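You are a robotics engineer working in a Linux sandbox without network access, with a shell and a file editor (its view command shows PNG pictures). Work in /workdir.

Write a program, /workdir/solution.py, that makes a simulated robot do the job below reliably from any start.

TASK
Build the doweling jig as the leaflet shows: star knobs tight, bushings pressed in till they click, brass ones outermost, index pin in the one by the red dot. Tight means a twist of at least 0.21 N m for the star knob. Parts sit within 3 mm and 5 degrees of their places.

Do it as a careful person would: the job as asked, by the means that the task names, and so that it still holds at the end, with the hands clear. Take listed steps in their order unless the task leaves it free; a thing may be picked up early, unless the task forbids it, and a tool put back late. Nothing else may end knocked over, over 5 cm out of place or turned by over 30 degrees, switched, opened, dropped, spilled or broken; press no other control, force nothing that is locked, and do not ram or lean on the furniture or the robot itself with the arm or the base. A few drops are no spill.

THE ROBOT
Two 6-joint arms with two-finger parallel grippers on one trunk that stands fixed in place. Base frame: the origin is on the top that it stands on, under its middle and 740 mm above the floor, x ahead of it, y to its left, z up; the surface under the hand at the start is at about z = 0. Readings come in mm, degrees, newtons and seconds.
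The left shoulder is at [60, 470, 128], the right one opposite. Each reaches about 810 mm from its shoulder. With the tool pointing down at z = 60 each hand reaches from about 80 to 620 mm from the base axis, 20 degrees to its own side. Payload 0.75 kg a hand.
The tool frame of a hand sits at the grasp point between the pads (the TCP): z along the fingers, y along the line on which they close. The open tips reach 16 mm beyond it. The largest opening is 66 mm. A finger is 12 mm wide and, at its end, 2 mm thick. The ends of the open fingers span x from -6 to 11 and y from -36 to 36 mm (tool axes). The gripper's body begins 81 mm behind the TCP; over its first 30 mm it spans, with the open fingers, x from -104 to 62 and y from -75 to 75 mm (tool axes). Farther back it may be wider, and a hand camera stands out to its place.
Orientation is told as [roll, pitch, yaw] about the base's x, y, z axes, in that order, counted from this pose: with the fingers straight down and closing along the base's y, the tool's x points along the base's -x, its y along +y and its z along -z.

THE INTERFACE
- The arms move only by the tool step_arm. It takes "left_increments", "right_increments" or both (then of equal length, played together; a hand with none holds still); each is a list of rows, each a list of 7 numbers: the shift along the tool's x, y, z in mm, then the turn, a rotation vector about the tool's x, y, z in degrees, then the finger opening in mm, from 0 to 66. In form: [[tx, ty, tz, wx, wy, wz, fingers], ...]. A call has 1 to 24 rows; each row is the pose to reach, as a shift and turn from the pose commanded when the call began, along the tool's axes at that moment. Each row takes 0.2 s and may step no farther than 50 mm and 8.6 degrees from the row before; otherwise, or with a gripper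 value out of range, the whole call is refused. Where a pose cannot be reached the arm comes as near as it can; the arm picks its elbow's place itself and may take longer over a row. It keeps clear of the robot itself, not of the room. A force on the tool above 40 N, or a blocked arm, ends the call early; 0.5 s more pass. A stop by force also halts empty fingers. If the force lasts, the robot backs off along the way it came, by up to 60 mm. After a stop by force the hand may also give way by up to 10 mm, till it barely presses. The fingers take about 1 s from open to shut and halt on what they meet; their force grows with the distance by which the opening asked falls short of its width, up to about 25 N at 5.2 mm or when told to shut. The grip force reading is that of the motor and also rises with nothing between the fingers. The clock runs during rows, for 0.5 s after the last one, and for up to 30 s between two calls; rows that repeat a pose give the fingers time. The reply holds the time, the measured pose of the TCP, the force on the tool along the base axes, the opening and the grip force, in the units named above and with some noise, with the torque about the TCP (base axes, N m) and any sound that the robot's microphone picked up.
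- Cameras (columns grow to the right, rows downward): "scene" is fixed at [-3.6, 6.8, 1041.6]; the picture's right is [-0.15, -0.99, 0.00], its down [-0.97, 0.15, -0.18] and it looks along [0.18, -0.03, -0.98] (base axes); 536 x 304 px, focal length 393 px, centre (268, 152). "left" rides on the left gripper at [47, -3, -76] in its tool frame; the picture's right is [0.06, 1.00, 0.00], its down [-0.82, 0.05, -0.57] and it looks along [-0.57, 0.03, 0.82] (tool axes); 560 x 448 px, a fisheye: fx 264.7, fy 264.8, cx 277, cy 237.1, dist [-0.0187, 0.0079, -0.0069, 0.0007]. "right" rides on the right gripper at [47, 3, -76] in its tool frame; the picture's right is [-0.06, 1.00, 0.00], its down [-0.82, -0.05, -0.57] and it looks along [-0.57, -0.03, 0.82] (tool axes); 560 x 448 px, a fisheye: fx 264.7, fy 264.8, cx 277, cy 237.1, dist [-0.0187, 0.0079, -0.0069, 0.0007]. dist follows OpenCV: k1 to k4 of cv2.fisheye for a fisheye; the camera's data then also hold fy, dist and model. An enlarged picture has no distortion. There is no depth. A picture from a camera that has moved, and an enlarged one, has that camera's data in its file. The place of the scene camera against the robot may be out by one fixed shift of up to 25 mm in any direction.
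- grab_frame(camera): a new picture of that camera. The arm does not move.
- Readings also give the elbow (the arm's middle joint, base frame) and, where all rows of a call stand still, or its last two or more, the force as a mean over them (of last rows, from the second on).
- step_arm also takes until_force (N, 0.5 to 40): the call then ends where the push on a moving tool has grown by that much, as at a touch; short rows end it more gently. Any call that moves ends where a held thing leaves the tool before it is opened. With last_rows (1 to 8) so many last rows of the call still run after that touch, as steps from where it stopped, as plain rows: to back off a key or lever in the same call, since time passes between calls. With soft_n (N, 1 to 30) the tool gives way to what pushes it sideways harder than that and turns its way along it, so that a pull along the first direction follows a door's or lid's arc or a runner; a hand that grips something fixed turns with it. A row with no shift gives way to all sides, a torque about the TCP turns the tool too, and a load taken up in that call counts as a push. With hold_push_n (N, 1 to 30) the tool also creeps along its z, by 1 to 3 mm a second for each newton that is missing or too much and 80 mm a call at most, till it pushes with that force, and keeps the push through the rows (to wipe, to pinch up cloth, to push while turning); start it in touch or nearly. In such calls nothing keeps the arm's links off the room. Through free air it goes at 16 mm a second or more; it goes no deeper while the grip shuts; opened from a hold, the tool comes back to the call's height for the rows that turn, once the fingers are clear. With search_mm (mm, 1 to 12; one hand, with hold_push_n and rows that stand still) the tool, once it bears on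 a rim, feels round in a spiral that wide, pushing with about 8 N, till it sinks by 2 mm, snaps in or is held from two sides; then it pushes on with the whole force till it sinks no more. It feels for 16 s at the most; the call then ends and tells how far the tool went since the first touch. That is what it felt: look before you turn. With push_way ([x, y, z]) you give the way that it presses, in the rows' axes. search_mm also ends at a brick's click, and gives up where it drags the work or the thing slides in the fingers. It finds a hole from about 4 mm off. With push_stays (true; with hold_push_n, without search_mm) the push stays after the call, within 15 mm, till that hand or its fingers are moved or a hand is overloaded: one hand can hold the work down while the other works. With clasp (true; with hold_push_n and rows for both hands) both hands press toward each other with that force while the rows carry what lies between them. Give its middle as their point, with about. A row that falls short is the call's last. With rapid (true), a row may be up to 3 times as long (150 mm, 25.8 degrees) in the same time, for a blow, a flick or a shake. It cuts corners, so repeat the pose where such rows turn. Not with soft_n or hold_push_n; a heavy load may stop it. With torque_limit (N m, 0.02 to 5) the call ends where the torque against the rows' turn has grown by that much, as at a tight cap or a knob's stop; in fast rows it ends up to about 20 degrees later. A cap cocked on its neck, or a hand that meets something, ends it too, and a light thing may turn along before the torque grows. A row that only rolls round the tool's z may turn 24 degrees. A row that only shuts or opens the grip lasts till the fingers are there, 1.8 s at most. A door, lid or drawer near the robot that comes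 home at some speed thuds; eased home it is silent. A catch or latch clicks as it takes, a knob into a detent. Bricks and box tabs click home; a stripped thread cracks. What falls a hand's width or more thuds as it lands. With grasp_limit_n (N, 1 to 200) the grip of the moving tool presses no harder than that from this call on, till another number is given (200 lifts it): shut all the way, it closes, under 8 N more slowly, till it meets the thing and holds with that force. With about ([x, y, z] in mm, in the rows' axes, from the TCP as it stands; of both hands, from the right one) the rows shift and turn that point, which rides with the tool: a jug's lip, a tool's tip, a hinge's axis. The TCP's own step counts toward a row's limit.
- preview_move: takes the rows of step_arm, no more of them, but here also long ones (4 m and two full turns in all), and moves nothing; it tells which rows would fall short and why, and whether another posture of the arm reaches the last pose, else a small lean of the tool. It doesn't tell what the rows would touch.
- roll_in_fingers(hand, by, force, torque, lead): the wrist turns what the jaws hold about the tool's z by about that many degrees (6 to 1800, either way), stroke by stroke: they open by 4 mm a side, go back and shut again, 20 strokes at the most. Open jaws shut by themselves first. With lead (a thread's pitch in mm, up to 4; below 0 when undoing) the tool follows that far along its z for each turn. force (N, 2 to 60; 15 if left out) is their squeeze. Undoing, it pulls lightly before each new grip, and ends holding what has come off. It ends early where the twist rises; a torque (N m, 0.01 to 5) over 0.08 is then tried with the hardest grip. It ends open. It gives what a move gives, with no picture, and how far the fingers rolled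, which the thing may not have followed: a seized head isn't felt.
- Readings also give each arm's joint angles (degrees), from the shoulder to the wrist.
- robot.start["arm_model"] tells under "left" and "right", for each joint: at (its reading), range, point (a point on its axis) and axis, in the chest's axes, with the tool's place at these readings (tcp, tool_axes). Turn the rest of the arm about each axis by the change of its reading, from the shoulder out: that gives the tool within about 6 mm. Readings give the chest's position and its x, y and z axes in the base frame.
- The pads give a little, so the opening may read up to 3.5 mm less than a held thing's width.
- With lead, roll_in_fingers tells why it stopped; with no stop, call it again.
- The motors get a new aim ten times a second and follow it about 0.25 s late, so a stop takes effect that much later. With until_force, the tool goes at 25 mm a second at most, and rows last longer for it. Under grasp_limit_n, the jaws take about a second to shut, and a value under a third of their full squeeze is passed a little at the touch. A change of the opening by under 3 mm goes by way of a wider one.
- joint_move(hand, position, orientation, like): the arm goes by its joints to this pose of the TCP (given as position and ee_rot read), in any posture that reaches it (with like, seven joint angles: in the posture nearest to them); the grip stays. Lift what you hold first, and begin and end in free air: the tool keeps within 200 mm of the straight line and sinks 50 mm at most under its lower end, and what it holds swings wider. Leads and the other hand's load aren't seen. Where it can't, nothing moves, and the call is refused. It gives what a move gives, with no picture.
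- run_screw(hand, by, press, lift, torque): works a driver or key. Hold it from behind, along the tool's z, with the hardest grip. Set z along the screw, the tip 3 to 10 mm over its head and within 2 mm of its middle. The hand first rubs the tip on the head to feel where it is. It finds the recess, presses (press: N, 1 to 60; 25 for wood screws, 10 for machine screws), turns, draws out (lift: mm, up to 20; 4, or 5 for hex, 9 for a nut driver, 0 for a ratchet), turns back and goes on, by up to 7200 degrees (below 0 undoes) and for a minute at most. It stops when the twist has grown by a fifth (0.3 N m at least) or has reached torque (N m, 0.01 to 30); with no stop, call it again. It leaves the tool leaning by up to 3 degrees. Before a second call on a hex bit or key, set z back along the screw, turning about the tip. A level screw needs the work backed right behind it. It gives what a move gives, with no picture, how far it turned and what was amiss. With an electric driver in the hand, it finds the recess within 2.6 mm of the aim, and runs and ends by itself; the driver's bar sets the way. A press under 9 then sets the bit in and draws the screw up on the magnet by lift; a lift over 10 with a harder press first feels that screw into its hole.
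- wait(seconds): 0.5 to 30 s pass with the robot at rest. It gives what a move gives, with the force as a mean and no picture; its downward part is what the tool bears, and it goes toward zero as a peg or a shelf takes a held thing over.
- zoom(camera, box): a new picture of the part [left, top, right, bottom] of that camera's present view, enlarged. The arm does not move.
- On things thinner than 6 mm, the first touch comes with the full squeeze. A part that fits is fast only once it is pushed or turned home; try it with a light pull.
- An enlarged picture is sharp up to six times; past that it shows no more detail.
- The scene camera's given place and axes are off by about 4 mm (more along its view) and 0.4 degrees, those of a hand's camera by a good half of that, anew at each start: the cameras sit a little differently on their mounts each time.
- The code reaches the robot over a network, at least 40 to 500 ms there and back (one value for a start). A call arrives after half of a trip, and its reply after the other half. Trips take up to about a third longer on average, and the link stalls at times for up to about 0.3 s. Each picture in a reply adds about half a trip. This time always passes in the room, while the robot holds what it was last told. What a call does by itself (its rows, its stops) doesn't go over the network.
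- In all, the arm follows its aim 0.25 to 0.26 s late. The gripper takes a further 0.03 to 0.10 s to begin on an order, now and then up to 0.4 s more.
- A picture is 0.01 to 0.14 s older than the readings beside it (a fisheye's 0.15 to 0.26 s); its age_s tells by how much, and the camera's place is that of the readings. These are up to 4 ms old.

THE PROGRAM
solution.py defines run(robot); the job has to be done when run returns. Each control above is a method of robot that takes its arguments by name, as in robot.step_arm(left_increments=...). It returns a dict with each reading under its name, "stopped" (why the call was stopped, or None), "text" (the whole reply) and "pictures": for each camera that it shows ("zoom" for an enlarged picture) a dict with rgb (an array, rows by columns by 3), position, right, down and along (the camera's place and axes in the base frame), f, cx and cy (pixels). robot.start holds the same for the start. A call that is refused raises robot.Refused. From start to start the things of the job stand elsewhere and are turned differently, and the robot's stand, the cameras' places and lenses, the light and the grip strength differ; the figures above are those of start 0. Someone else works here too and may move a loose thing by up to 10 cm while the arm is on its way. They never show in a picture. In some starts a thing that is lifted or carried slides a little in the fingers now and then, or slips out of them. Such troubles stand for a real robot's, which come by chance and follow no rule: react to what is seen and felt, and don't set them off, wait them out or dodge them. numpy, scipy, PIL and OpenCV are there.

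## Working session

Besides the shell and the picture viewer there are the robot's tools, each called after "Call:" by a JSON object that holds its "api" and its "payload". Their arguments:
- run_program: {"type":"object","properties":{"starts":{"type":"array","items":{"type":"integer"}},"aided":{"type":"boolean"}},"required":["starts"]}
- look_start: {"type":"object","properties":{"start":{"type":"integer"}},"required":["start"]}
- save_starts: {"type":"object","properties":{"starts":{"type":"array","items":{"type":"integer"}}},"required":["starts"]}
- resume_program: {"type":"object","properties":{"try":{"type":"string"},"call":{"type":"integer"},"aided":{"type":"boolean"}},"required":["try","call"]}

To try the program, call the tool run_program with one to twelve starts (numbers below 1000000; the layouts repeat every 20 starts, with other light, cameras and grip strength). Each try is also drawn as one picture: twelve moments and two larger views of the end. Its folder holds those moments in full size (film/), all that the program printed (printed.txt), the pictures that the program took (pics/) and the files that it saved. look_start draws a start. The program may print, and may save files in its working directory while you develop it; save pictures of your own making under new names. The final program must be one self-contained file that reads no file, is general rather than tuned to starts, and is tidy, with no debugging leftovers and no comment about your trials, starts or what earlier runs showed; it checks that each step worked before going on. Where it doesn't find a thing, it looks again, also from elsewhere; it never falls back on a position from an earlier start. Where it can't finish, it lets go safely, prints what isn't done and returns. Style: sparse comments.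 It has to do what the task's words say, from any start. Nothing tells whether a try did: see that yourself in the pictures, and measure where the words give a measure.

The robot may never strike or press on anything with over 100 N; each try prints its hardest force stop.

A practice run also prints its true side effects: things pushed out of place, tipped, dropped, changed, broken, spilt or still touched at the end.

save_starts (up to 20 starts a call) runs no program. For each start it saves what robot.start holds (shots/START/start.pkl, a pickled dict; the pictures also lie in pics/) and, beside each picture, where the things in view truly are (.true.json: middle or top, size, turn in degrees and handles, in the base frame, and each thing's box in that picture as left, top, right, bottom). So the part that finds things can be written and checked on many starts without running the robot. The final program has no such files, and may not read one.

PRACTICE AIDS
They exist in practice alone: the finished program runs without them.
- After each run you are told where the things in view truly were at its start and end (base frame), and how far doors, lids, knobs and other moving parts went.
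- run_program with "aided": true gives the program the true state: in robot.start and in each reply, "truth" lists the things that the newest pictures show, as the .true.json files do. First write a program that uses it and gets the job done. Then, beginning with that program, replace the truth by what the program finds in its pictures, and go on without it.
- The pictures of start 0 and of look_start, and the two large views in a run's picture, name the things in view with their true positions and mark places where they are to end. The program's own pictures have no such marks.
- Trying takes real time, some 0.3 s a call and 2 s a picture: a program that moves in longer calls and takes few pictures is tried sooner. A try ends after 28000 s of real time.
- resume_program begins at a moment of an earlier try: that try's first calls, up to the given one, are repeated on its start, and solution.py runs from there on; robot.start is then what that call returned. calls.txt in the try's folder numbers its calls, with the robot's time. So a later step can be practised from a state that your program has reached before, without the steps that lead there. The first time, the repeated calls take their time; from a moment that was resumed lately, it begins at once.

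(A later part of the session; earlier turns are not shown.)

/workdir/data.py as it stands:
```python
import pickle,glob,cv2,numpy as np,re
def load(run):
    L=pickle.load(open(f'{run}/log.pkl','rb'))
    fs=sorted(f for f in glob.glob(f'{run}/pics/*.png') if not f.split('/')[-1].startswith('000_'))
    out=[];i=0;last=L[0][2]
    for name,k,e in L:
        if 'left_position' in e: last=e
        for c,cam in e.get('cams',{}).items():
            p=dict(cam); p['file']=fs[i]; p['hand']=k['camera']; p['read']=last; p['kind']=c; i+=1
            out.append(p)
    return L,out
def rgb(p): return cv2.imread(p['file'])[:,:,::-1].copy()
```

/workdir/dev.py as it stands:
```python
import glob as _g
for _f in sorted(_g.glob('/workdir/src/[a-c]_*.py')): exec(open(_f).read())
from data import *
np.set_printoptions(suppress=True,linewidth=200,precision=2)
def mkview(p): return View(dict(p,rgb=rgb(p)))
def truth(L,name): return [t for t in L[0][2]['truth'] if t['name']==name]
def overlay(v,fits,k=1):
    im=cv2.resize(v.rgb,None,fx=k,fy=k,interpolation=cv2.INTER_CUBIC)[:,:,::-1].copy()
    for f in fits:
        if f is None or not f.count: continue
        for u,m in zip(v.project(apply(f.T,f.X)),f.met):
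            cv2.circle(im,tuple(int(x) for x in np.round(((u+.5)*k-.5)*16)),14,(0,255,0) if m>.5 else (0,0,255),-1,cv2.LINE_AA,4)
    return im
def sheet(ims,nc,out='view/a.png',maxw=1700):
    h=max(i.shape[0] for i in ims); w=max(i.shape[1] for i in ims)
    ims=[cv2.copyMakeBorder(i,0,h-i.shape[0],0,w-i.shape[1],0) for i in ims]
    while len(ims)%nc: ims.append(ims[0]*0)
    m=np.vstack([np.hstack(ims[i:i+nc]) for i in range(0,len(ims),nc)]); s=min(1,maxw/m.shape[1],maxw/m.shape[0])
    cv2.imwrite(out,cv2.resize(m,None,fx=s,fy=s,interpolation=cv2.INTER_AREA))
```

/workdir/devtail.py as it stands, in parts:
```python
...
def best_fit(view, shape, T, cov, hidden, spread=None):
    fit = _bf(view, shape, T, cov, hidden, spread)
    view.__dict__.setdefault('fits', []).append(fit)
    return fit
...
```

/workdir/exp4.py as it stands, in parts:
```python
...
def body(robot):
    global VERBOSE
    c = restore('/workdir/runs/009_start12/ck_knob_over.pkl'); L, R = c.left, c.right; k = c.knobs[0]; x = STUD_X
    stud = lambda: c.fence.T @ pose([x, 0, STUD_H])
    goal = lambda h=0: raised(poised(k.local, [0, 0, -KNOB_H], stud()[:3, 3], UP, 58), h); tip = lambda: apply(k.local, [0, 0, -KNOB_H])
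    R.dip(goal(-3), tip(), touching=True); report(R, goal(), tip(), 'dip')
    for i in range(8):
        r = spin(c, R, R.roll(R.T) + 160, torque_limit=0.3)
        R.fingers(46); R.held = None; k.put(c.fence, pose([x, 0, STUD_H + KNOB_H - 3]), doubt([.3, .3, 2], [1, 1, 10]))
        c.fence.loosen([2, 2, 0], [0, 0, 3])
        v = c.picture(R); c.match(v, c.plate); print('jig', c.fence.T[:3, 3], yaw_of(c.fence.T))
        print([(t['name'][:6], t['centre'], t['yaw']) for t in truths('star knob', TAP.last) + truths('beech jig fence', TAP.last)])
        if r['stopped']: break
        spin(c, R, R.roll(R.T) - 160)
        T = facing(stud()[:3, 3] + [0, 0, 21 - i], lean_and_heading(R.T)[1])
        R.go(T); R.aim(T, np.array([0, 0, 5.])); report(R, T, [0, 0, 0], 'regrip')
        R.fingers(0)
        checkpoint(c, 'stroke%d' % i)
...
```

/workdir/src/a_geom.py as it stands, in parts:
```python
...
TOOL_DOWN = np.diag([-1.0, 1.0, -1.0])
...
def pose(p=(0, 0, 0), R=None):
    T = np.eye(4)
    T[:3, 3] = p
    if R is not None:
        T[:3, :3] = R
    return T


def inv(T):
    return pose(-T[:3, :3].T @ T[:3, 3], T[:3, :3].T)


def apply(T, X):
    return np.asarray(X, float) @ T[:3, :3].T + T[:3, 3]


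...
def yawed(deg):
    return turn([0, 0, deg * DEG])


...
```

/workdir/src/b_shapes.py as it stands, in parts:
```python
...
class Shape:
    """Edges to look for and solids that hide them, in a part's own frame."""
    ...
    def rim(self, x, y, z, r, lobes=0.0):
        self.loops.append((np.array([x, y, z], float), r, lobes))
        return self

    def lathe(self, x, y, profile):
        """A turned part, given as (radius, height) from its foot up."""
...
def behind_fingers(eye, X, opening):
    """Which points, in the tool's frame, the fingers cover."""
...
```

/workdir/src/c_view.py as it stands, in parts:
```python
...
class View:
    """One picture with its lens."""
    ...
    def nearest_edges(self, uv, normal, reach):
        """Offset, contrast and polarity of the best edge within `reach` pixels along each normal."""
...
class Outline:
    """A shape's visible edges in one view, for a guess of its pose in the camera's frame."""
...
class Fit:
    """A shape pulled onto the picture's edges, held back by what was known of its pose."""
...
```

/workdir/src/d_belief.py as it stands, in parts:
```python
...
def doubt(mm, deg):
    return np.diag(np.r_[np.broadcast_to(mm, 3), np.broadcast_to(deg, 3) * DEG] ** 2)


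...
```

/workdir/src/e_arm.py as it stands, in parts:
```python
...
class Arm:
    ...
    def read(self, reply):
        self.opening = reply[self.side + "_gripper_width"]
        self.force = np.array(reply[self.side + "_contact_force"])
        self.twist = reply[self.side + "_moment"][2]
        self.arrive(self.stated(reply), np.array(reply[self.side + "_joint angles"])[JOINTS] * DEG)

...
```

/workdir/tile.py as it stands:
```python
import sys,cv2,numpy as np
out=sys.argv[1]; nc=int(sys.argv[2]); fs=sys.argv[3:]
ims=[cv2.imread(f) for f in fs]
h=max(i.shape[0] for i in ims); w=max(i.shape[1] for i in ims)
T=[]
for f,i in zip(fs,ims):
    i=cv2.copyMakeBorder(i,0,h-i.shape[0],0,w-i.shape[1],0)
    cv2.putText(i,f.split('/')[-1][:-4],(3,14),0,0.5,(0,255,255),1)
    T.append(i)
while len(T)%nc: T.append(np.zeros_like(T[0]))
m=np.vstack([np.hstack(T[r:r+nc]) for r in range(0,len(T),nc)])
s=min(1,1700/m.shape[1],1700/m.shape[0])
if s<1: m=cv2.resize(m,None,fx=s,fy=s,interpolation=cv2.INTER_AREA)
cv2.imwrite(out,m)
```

View /workdir/view/a.png

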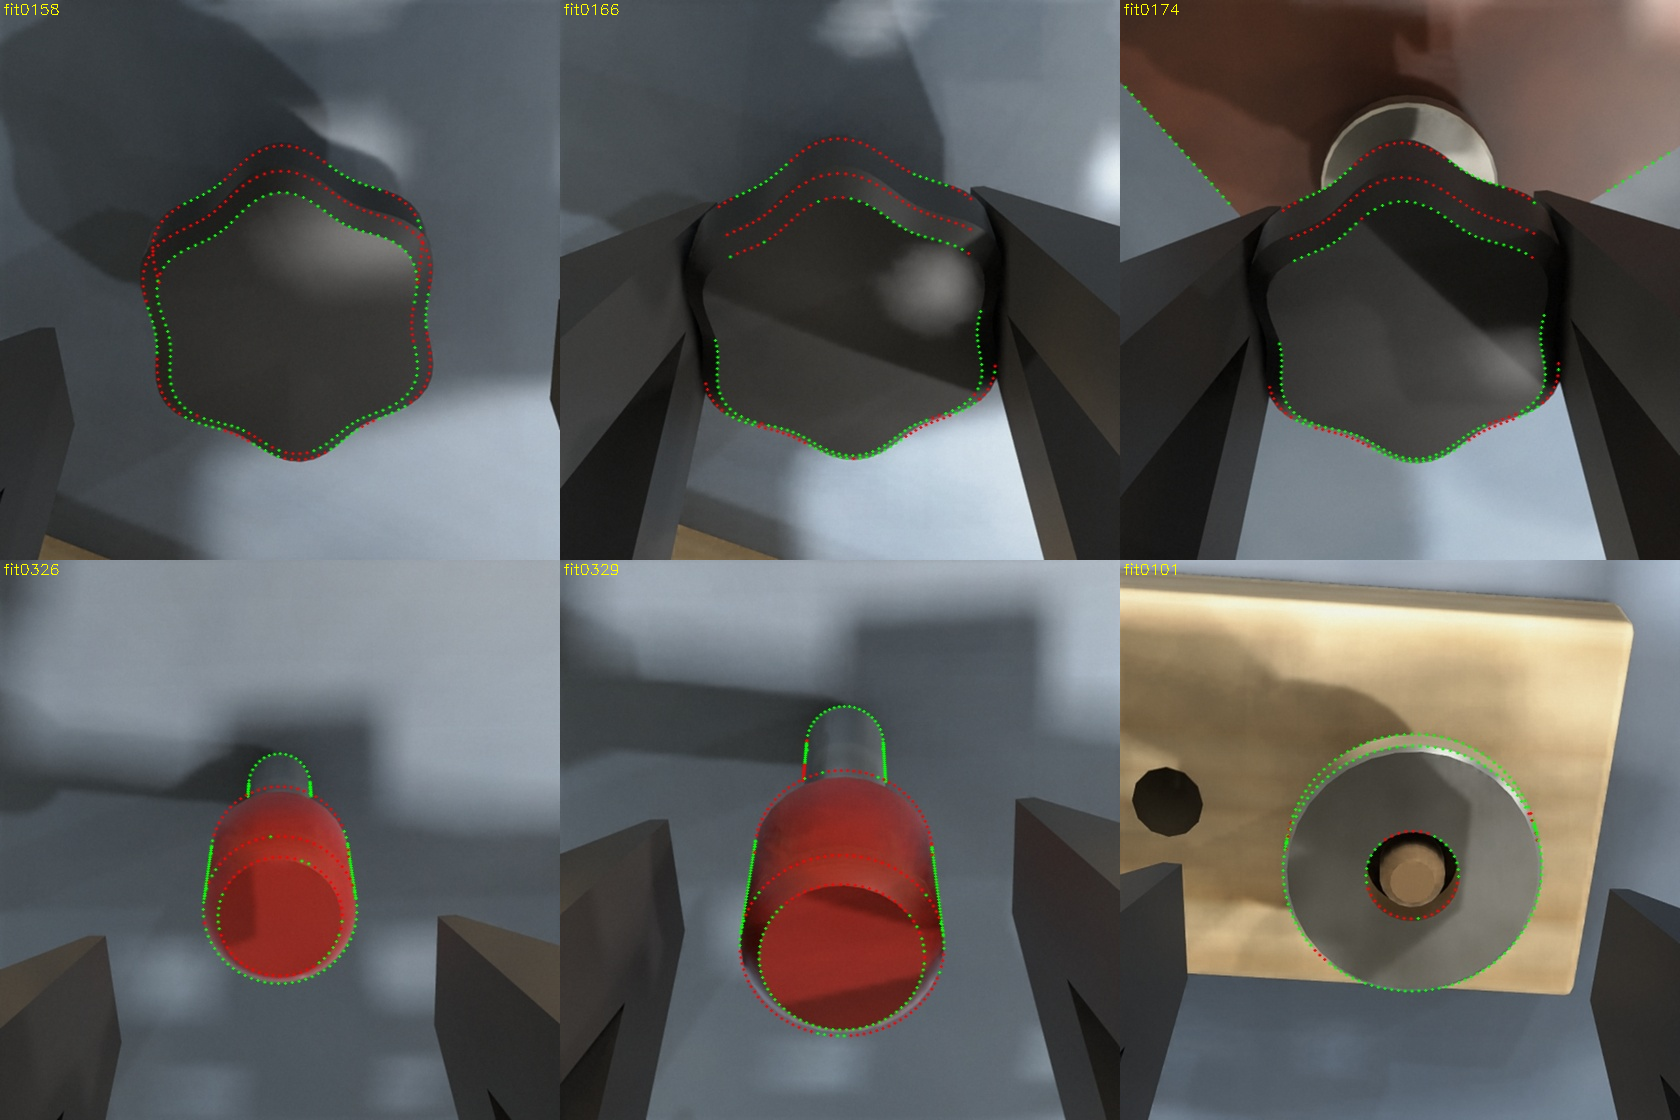

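```bash
cd /workdir; cat > dims.py <<'E'
exec(open('dev.py').read())
from scipy.optimize import minimize
def views(run,first,calls):
    L=pickle.load(open(f'{run}/log.pkl','rb')); _,P=load(run)
    idx=[i for i,(n,k,e) in enumerate(L) if e.get('cams')]
    out={first+i:p for i,p in zip(idx,P[-len(idx):])}
    return out
import json,os
def pics(run):
    out=[]
    for f in sorted(glob.glob(run+'/pics/*zoom*.png')):
        p=json.load(open(f[:-4]+'.json')); p['file']=f; out.append(p)
    return out
for r in ('runs/009_start12','runs/012_start12'):
    P=pics(r); print(r,[(i,os.path.basename(p['file'])) for i,p in enumerate(P)])
    sheet([cv2.putText(cv2.resize(rgb(p)[:,:,::-1],(200,200)).copy(),str(i),(3,20),0,.7,(0,255,255),2) for i,p in enumerate(P)],8,'view/%s.png'%r[5:8])
E
python dims.py; python tile.py view/a.png 1 view/009.png view/012.png
```

```text
runs/009_start12 [(0, '124_zoom.png'), (1, '128_zoom.png'), (2, '130_zoom.png'), (3, '134_zoom.png'), (4, '140_zoom.png'), (5, '148_zoom.png'), (6, '152_zoom.png'), (7, '157_zoom.png'), (8, '162_zoom.png'), (9, '165_zoom.png'), (10, '168_zoom.png'), (11, '174_zoom.png'), (12, '178_zoom.png'), (13, '182_zoom.png'), (14, '188_zoom.png'), (15, '195_zoom.png'), (16, '197_zoom.png'), (17, '200_zoom.png'), (18, '206_zoom.png'), (19, '210_zoom.png')]
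runs/012_start12 [(0, '284_zoom.png'), (1, '288_zoom.png'), (2, '290_zoom.png'), (3, '293_zoom.png'), (4, '298_zoom.png'), (5, '324_zoom.png'), (6, '329_zoom.png'), (7, '335_zoom.png'), (8, '337_zoom.png'), (9, '341_zoom.png'), (10, '346_zoom.png'), (11, '371_zoom.png'), (12, '375_zoom.png'), (13, '378_zoom.png'), (14, '380_zoom.png'), (15, '383_zoom.png')]
```

View /workdir/view/a.png

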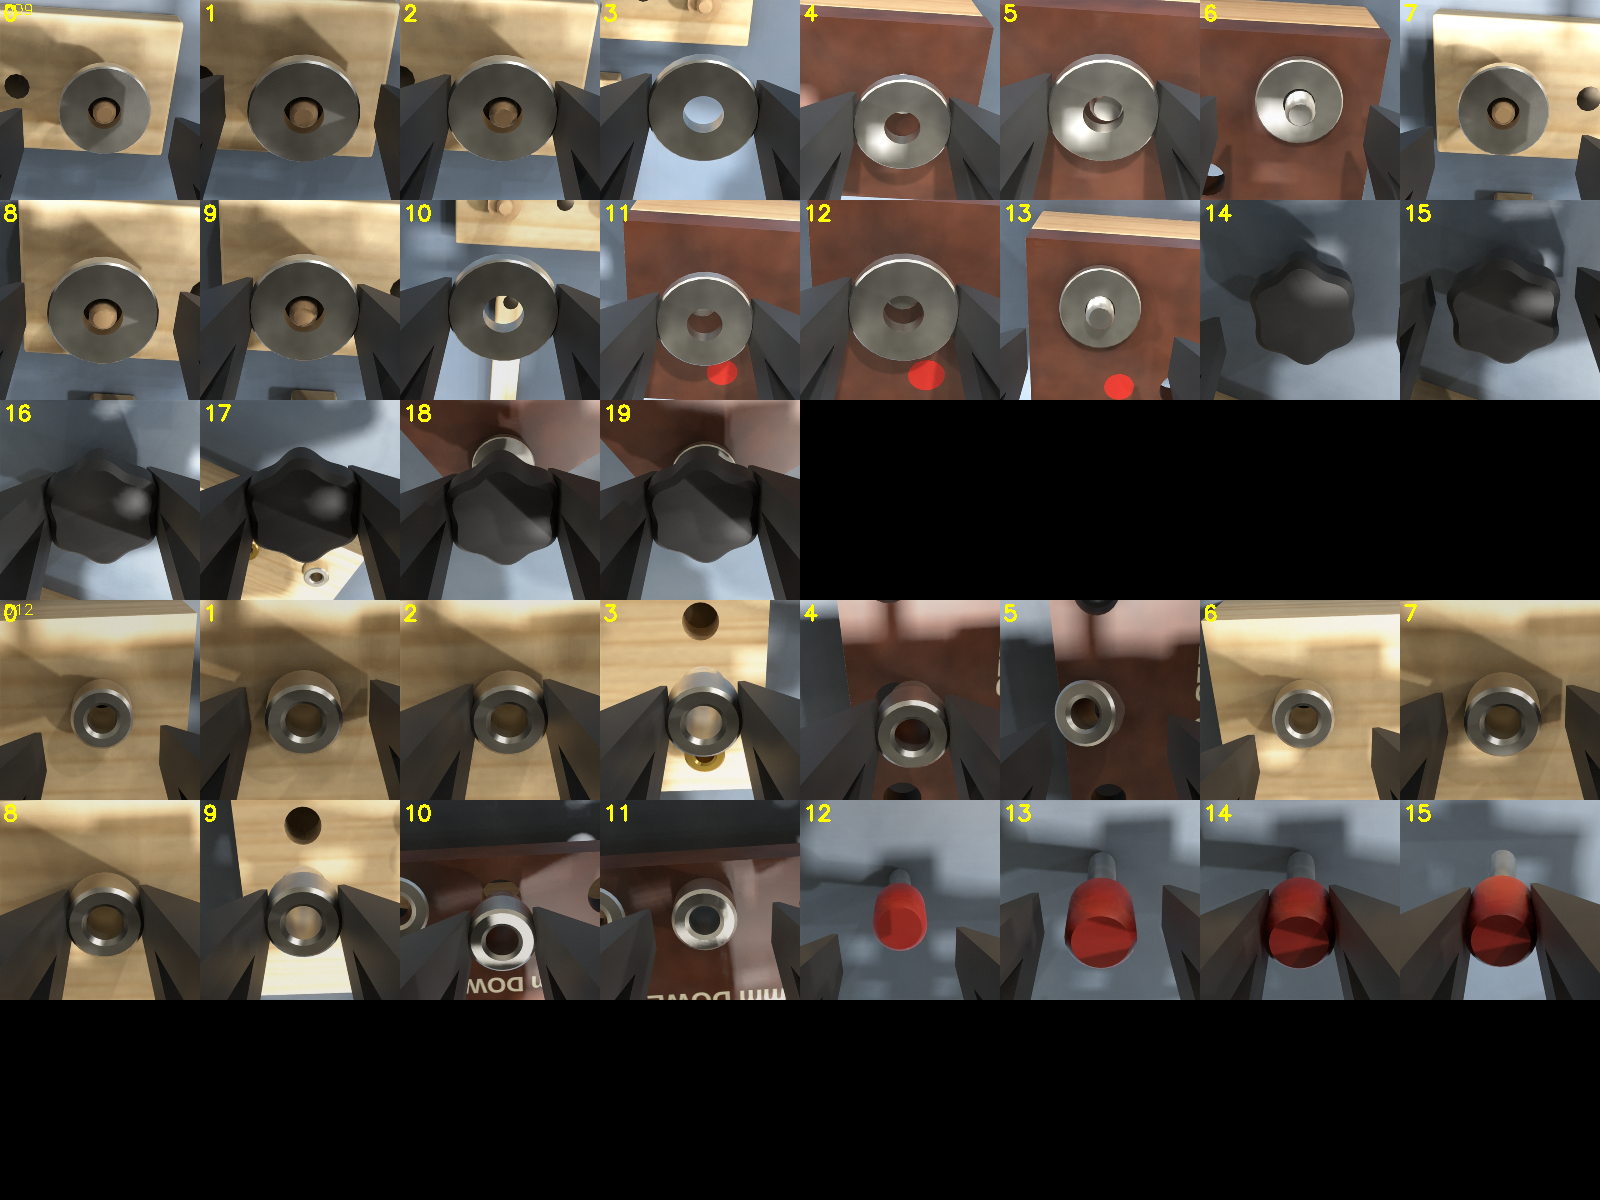

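```bash
cd /workdir; cat > dims.py <<'E'
exec(open('dev.py').read())
import json,os,pickle
def pics(run):
    out=[]
    for f in sorted(glob.glob(run+'/pics/*zoom*.png')):
        p=json.load(open(f[:-4]+'.json')); p['file']=f; out.append(p)
    return out
A,B=pics('runs/009_start12'),pics('runs/012_start12')
st=pickle.load(open('shots/12/start.pkl','rb'))
def mount(side):
    R=Rotation.from_euler('xyz',st[side+'_ee_rot'],degrees=True).as_matrix()
    return inv(pose(st[side+'_position'],R@TOOL_DOWN))@View(st['pictures'][side]).stated
def washer(p): return Shape().lathe(0,0,[(12-p[0],-4),(12,-4+p[0]),(12,-p[1]),(12-p[1],0)]).rim(0,0,0,p[2])
def knob(p):
    s=Shape().rim(0,0,0,p[0],p[1]).rim(0,0,-p[2],16,p[3]).rim(0,0,-p[4],16,p[3])
    s.drums+= [(np.zeros(2),15.9-p[3],-p[4],-p[2]),(np.zeros(2),p[0]-p[1],-p[4],0)]; return s
def pin(p): return Shape().lathe(0,0,[(p[0],-47),(3.95,p[1]-47),(3.95,-18),(7.5,p[2]-18),(7.5,-p[3]),(p[4],0)])
def job(name,make,p0,P,side,items):
    M=mount(side); V=[]
    for i,z,op in items:
        v=mkview(P[i]); hid=(lambda X,op=op: behind_fingers(M[:3,3],apply(M,X),op)); best=None
        for yaw in ((0,20,40) if name=='knob' else (0,)):
            T=inv(M)@pose([3.5 if name!='knob' else 0,0,z],TOOL_DOWN@yawed(yaw))
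            f=best_fit(v,make(p0),T,doubt([2,2,2],[.7,.7,8]),hid)
            if best is None or f.quality>best[0].quality: best=(f,T)
        V.append((v,hid,best[0].T,pose(best[0].T[:3,3],best[1][:3,:3])))
    def run(p): return [Fit(v,make(p),T,T0,doubt([2,2,2],[.5,.5,8]),hid,3) for v,hid,T,T0 in V]
    def score(p):
        s=0
        for (v,hid,_,_),f in zip(V,run(p)):
            o=Outline(v,make(p),f.T,hid,3); off,c,_=v.nearest_edges(o.uv,o.normal,4)
            s+=np.mean(np.exp(-(off/1.0)**2)*np.clip((c-.05)/.15,0,1))
        return s/len(V)
    p=np.array(p0,float); b=score(p); print(name,'start',b)
    for step in (.6,.3,.15,.08):
      for _ in range(2):
        for j in range(len(p)):
            for sg in (1,-1):
                q=p.copy(); q[j]+=sg*step
                if q[j]<.01: continue
                s=score(q)
                if s>b: b,p=s,q; break
    F=run(p); print(name,p,b,[round(f.quality,2) for f in F],[apply(M,f.T[:3,3]).round(1) for f in F])
    return [overlay(v[0],[f]) for v,f in list(zip(V,F))[:3]]
ims=job('washer',washer,[.4,.4,4.3],A,'left',[(3,11,24),(10,11,24),(1,11,34),(2,11,24),(8,11,34),(9,11,24)])
ims+=job('knob',knob,[14.3,1,1.5,1.1,11],A,'right',[(15,0,46),(17,0,30),(18,0,30),(16,0,30),(19,0,30)])
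ims+=job('pin',pin,[2.9,1.5,1,1.5,6],B,'right',[(13,3,28),(14,3,15),(15,3,15)])
sheet(ims,3,maxw=1500)
E
time python dims.py
```

```text
Traceback (most recent call last):
  File "/workdir/dims.py", line 45, in <module>
    ims=job('washer',washer,[.4,.4,4.3],A,'left',[(3,11,24),(10,11,24),(1,11,34),(2,11,24),(8,11,34),(9,11,24)])
  File "/workdir/dims.py", line 24, in job
    f=best_fit(v,make(p0),T,doubt([2,2,2],[.7,.7,8]),hid)
                            ^^^^^
NameError: name 'doubt' is not defined. Did you mean: 'mount'?

real	0m0.284s
user	0m0.455s
sys	0m0.031s
```

View /workdir/view/a.png

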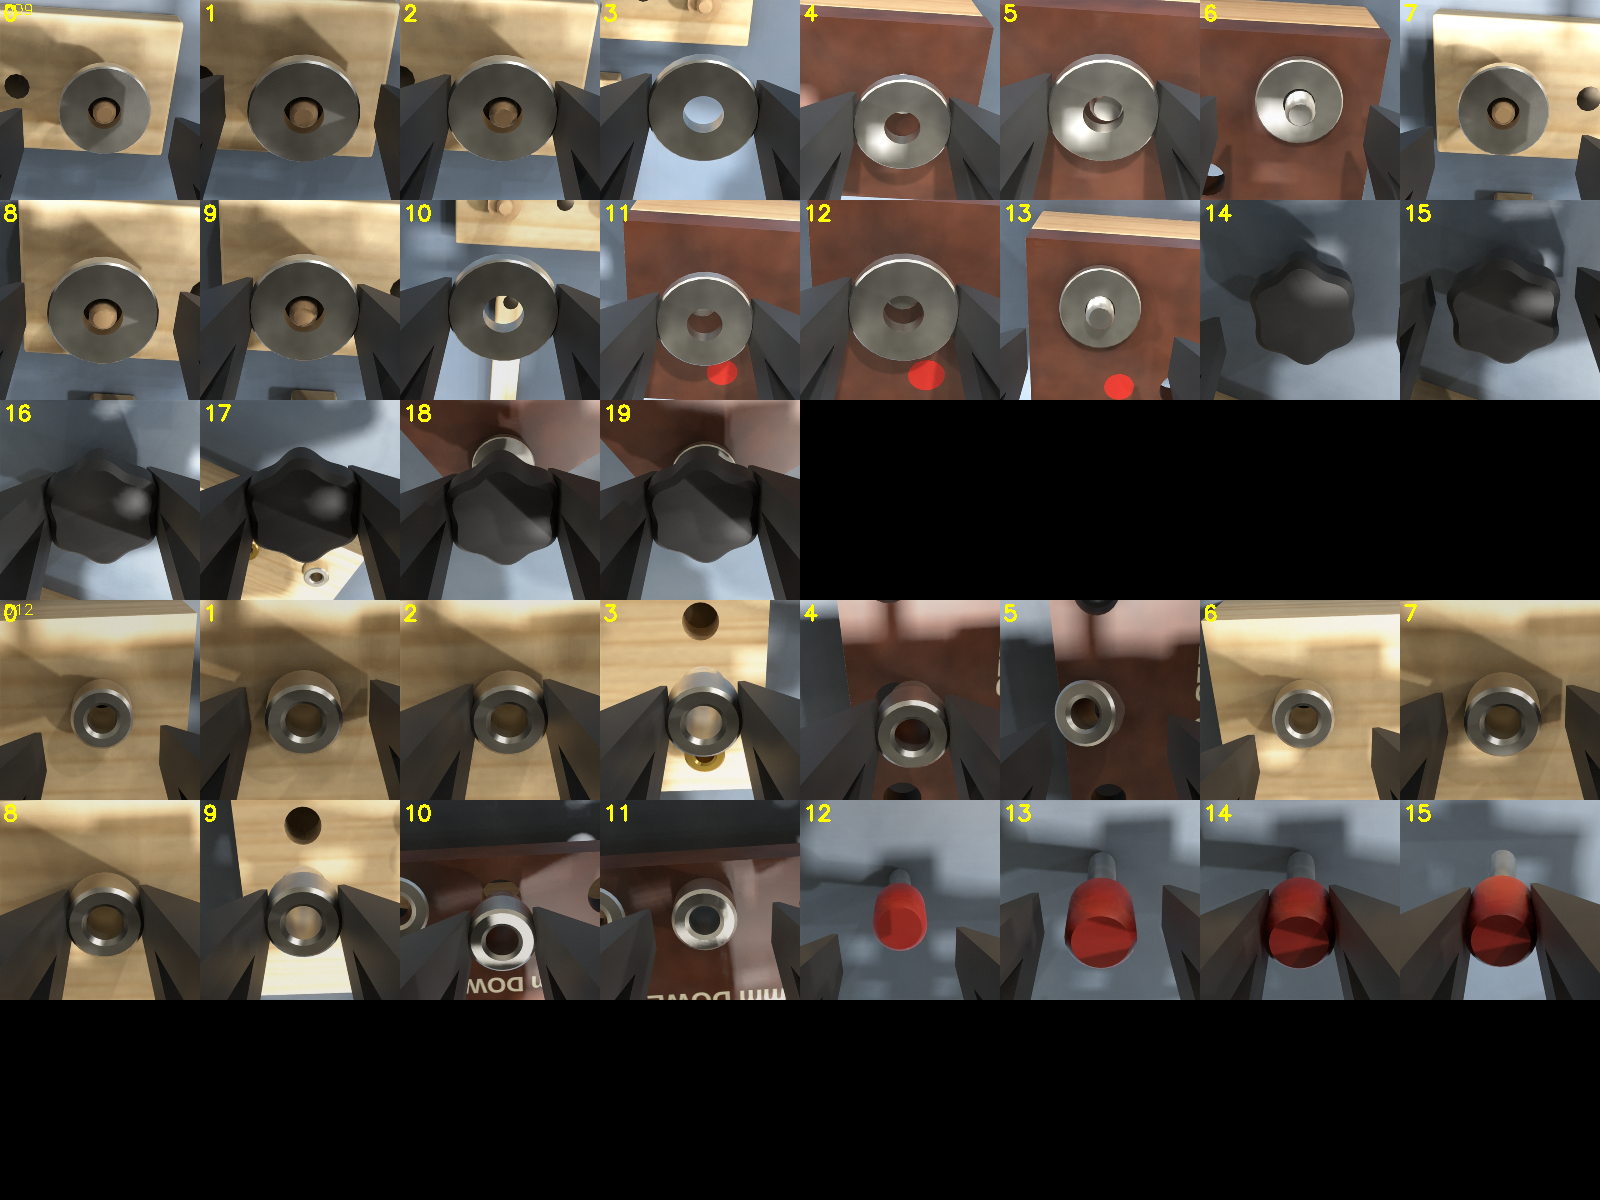

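```bash
cd /workdir; sed -i 's/\[a-c\]_/[a-d]_/' dev.py; time python dims.py
```

```text
washer start 0.7378440259462558
washer [0.32 0.4  4.38] 0.7794087259648018 [np.float32(0.89), np.float32(0.86), np.float32(0.91), np.float32(0.88), np.float32(0.91), np.float32(0.93)] [array([4.3, 0.4, 8.4]), array([4.9, 0.4, 9.1]), array([4.6, 0.9, 8.8]), array([4.2, 0.4, 8.5]), array([ 5.2,  0.7, 10.1]), array([4.9, 0.4, 9. ])]
knob start 0.554442053543875
knob [14.3   1.08  1.5   1.17 11.44] 0.6455295697001144 [np.float32(0.64), np.float32(0.78), np.float32(0.78), np.float32(0.7), np.float32(0.73)] [array([ 0.9, -0.4,  0.7]), array([ 0.4, -0.5,  0.1]), array([ 0.4, -0.5,  0.1]), array([ 0.4, -0.5,  0. ]), array([ 0.3, -0.5,  0.1])]
pin start 0.544736164555209
pin [2.9  0.67 1.   2.1  6.  ] 0.667551279251895 [np.float32(0.77), np.float32(0.82), np.float32(0.74)] [array([ 3.3, -0.6,  2.7]), array([ 3. , -0.6,  2.3]), array([ 3. , -0.6,  2.3])]
real	0m9.018s
user	0m10.575s
sys	0m0.168s
```

View /workdir/view/a.png

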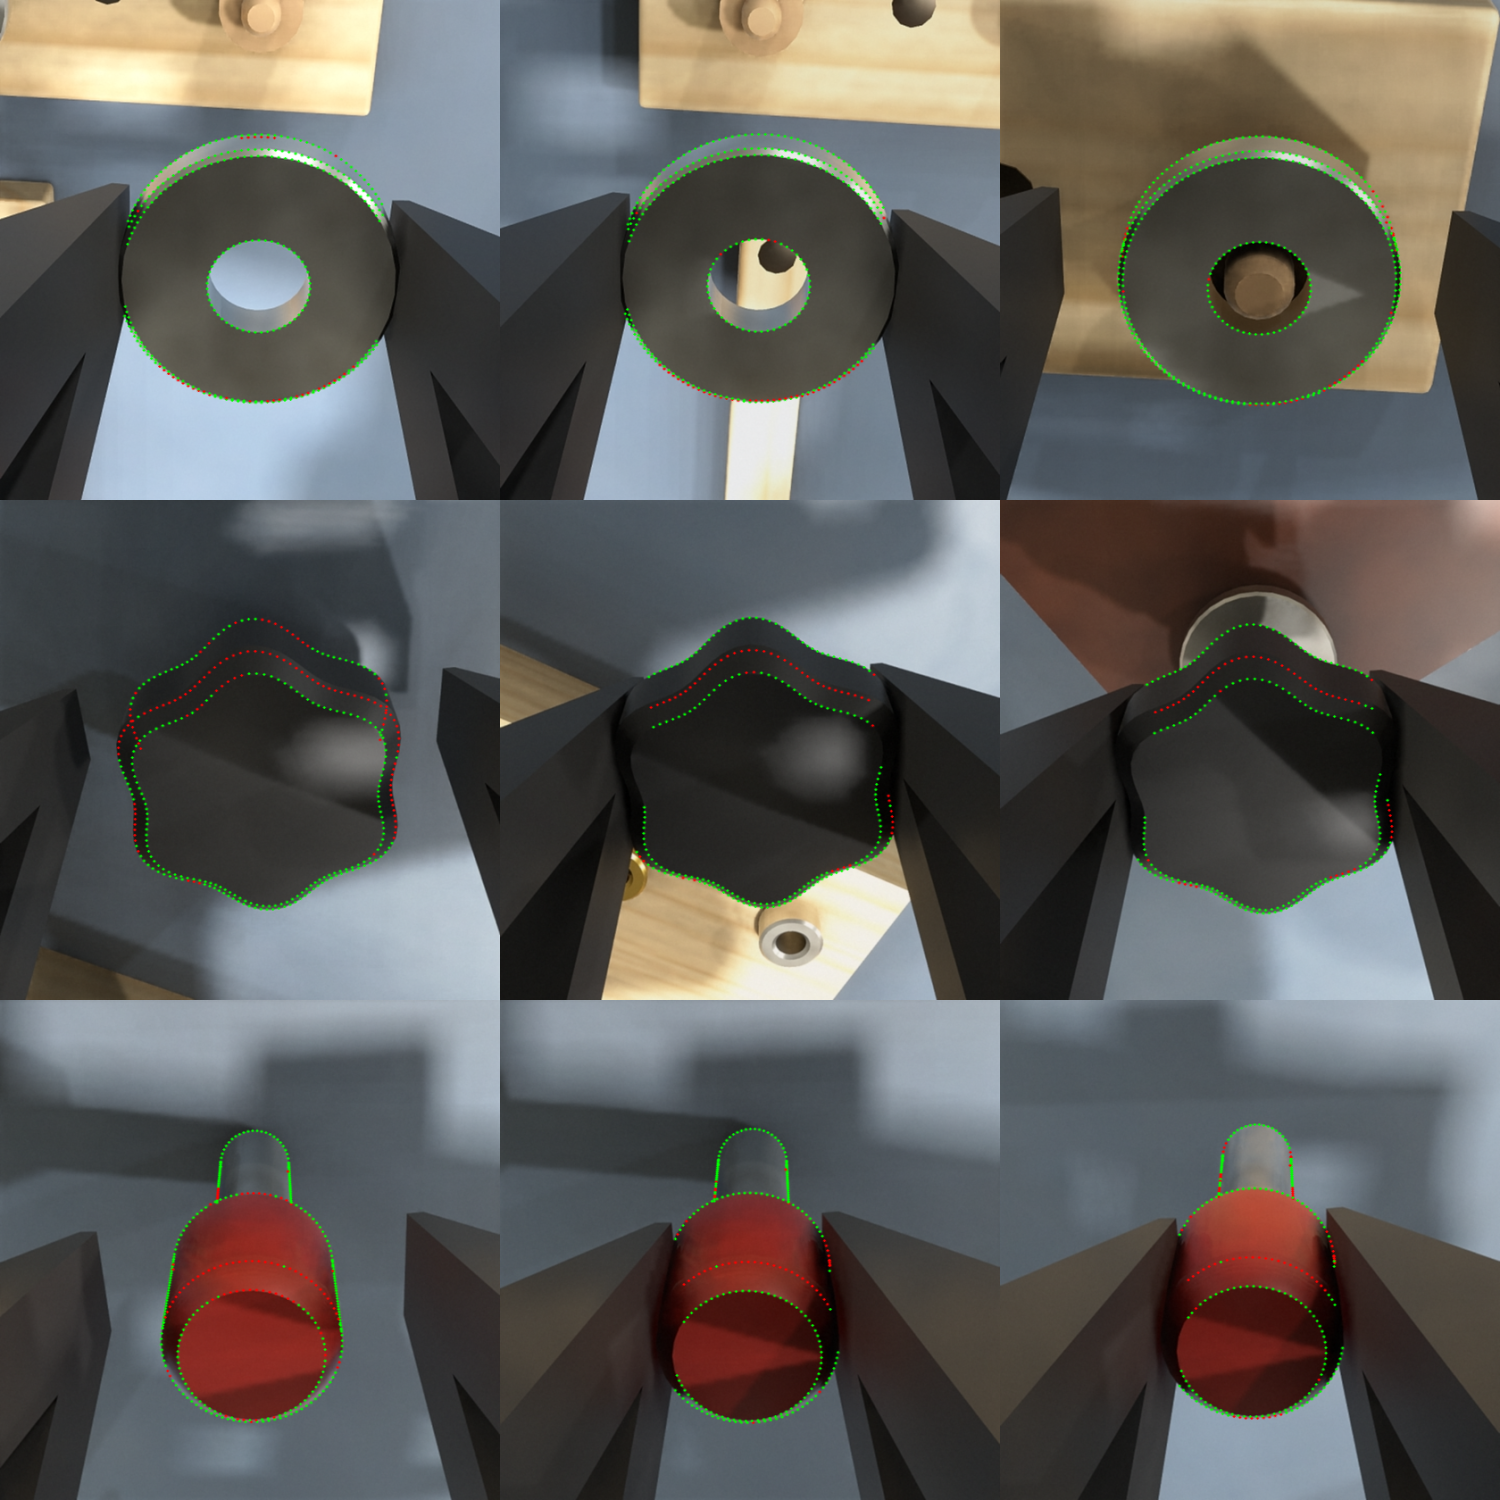

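```bash
cd /workdir; cat > /tmp/a.py <<'E'
import sys; sys.path.insert(0,'/workdir')
exec(open('/workdir/dev.py').read())
import json
ims=[]
for run in sorted(glob.glob('runs/013_*')):
    out=[]
    for side in ('right','left'):
        S={}
        for f in sorted(glob.glob(f'{run}/pics/*_{side}.png'))[1:]:
            im=cv2.imread(f)[:,:,::-1].astype(np.float32); r,g,b=im.transpose(2,0,1); w=(r-b)/(r+b+20); rd=(r-g)/(r+g+20); l=im.mean(2)
            def add(k,m):
                if m.sum()>50: S.setdefault(k,[]).append([np.median(w[m]),np.median(rd[m]),np.median(l[m])])
            m=np.zeros(w.shape,bool); m[30:190,130:430]=1; add('tab',m&(w<0))
            add('wood',m&(w>.05)&(rd<.13)&(l>70)); add('plate',m&(rd>.12)&(l<120))
            m=np.zeros(w.shape,bool); m[280:330,20:60]=1; m[280:330,500:540]=1; add('fing',m)
        out.append(side[0]+' '+' '.join('%s %.2f %.2f %3.0f'%(k,*np.median(S[k],0)) for k in ('tab','fing','wood','plate') if k in S))
    print(run[-2:],' | '.join(out))
E
python /tmp/a.py
```

```text
20 r tab -0.12 -0.05 154 fing -0.01 0.00  44 wood 0.15 0.06 203 plate 0.46 0.17  66 | l tab -0.14 -0.06 112 fing -0.05 -0.02  32 wood 0.10 0.04 154 plate 0.20 0.15  53
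21 r tab -0.11 -0.06 161 fing 0.00 -0.02  40 wood 0.13 0.03 204 plate 0.47 0.28  86 | l tab -0.10 -0.06 152 fing 0.01 -0.01  38 wood 0.14 0.05 182 plate 0.18 0.13  89
23 r tab -0.09 -0.04 204 fing 0.02 0.01  41 wood 0.18 0.06 185 plate 0.42 0.14  68 | l tab -0.08 -0.03 192 fing 0.02 0.01  38 wood 0.10 0.07 182 plate 0.18 0.14  89
24 r tab -0.13 -0.06 136 fing -0.01 -0.01  35 wood 0.08 0.03 191 plate 0.34 0.13  64 | l tab -0.12 -0.05 147 fing -0.02 -0.02  38 wood 0.13 0.05 186 plate 0.22 0.16  72
26 r tab -0.06 -0.02 169 fing 0.06 0.03  37 wood 0.22 0.09 155 plate 0.39 0.14  74 | l tab -0.08 -0.04 169 fing 0.04 0.01  38 wood 0.12 0.06 155 plate 0.21 0.15 101
27 r tab -0.11 -0.05 160 fing 0.00 -0.01  31 wood 0.09 0.02 233 plate 0.44 0.13  55 | l tab -0.12 -0.06 154 fing -0.02 -0.01  29 wood 0.12 0.04 182 plate 0.19 0.14  82
28 r tab -0.05 -0.03 194 fing 0.07 0.02  28 wood 0.15 0.04 125 plate 0.36 0.13  80 | l tab -0.04 -0.02 200 fing 0.07 0.03  39 wood 0.13 0.09 178 plate 0.27 0.16  89
30 r tab -0.08 -0.04 176 fing 0.03 0.01  41 wood 0.16 0.05 174 plate 0.56 0.15  58 | l tab -0.05 -0.03 142 fing 0.05 0.02  34 wood 0.16 0.09 148 plate 0.23 0.14  89
33 r tab -0.14 -0.06 124 fing -0.03 -0.01  21 wood 0.12 0.04 132 plate 0.46 0.17  53 | l tab -0.11 -0.05 186 fing -0.02 -0.01  43 wood 0.10 0.08 155 plate 0.17 0.14 104
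35 r tab -0.08 -0.04 152 fing 0.04 0.01  38 wood 0.08 0.01 239 plate 0.56 0.16  54 | l tab -0.05 -0.02 190 fing 0.05 0.03  43 wood 0.14 0.06 208 plate 0.29 0.20  90
36 r tab -0.02 -0.01 144 fing 0.09 0.04  27 wood 0.09 0.04 125 plate 0.32 0.14  51 | l tab -0.06 -0.04 170 fing 0.02 0.00  32 wood 0.15 0.05 180 plate 0.23 0.15 107
39 r tab -0.05 -0.03 192 fing 0.06 0.02  34 wood 0.21 0.07 145 plate 0.52 0.15  56 | l tab -0.03 -0.02 182 fing 0.08 0.03  35 wood 0.12 0.05 183 plate 0.27 0.17  83
```

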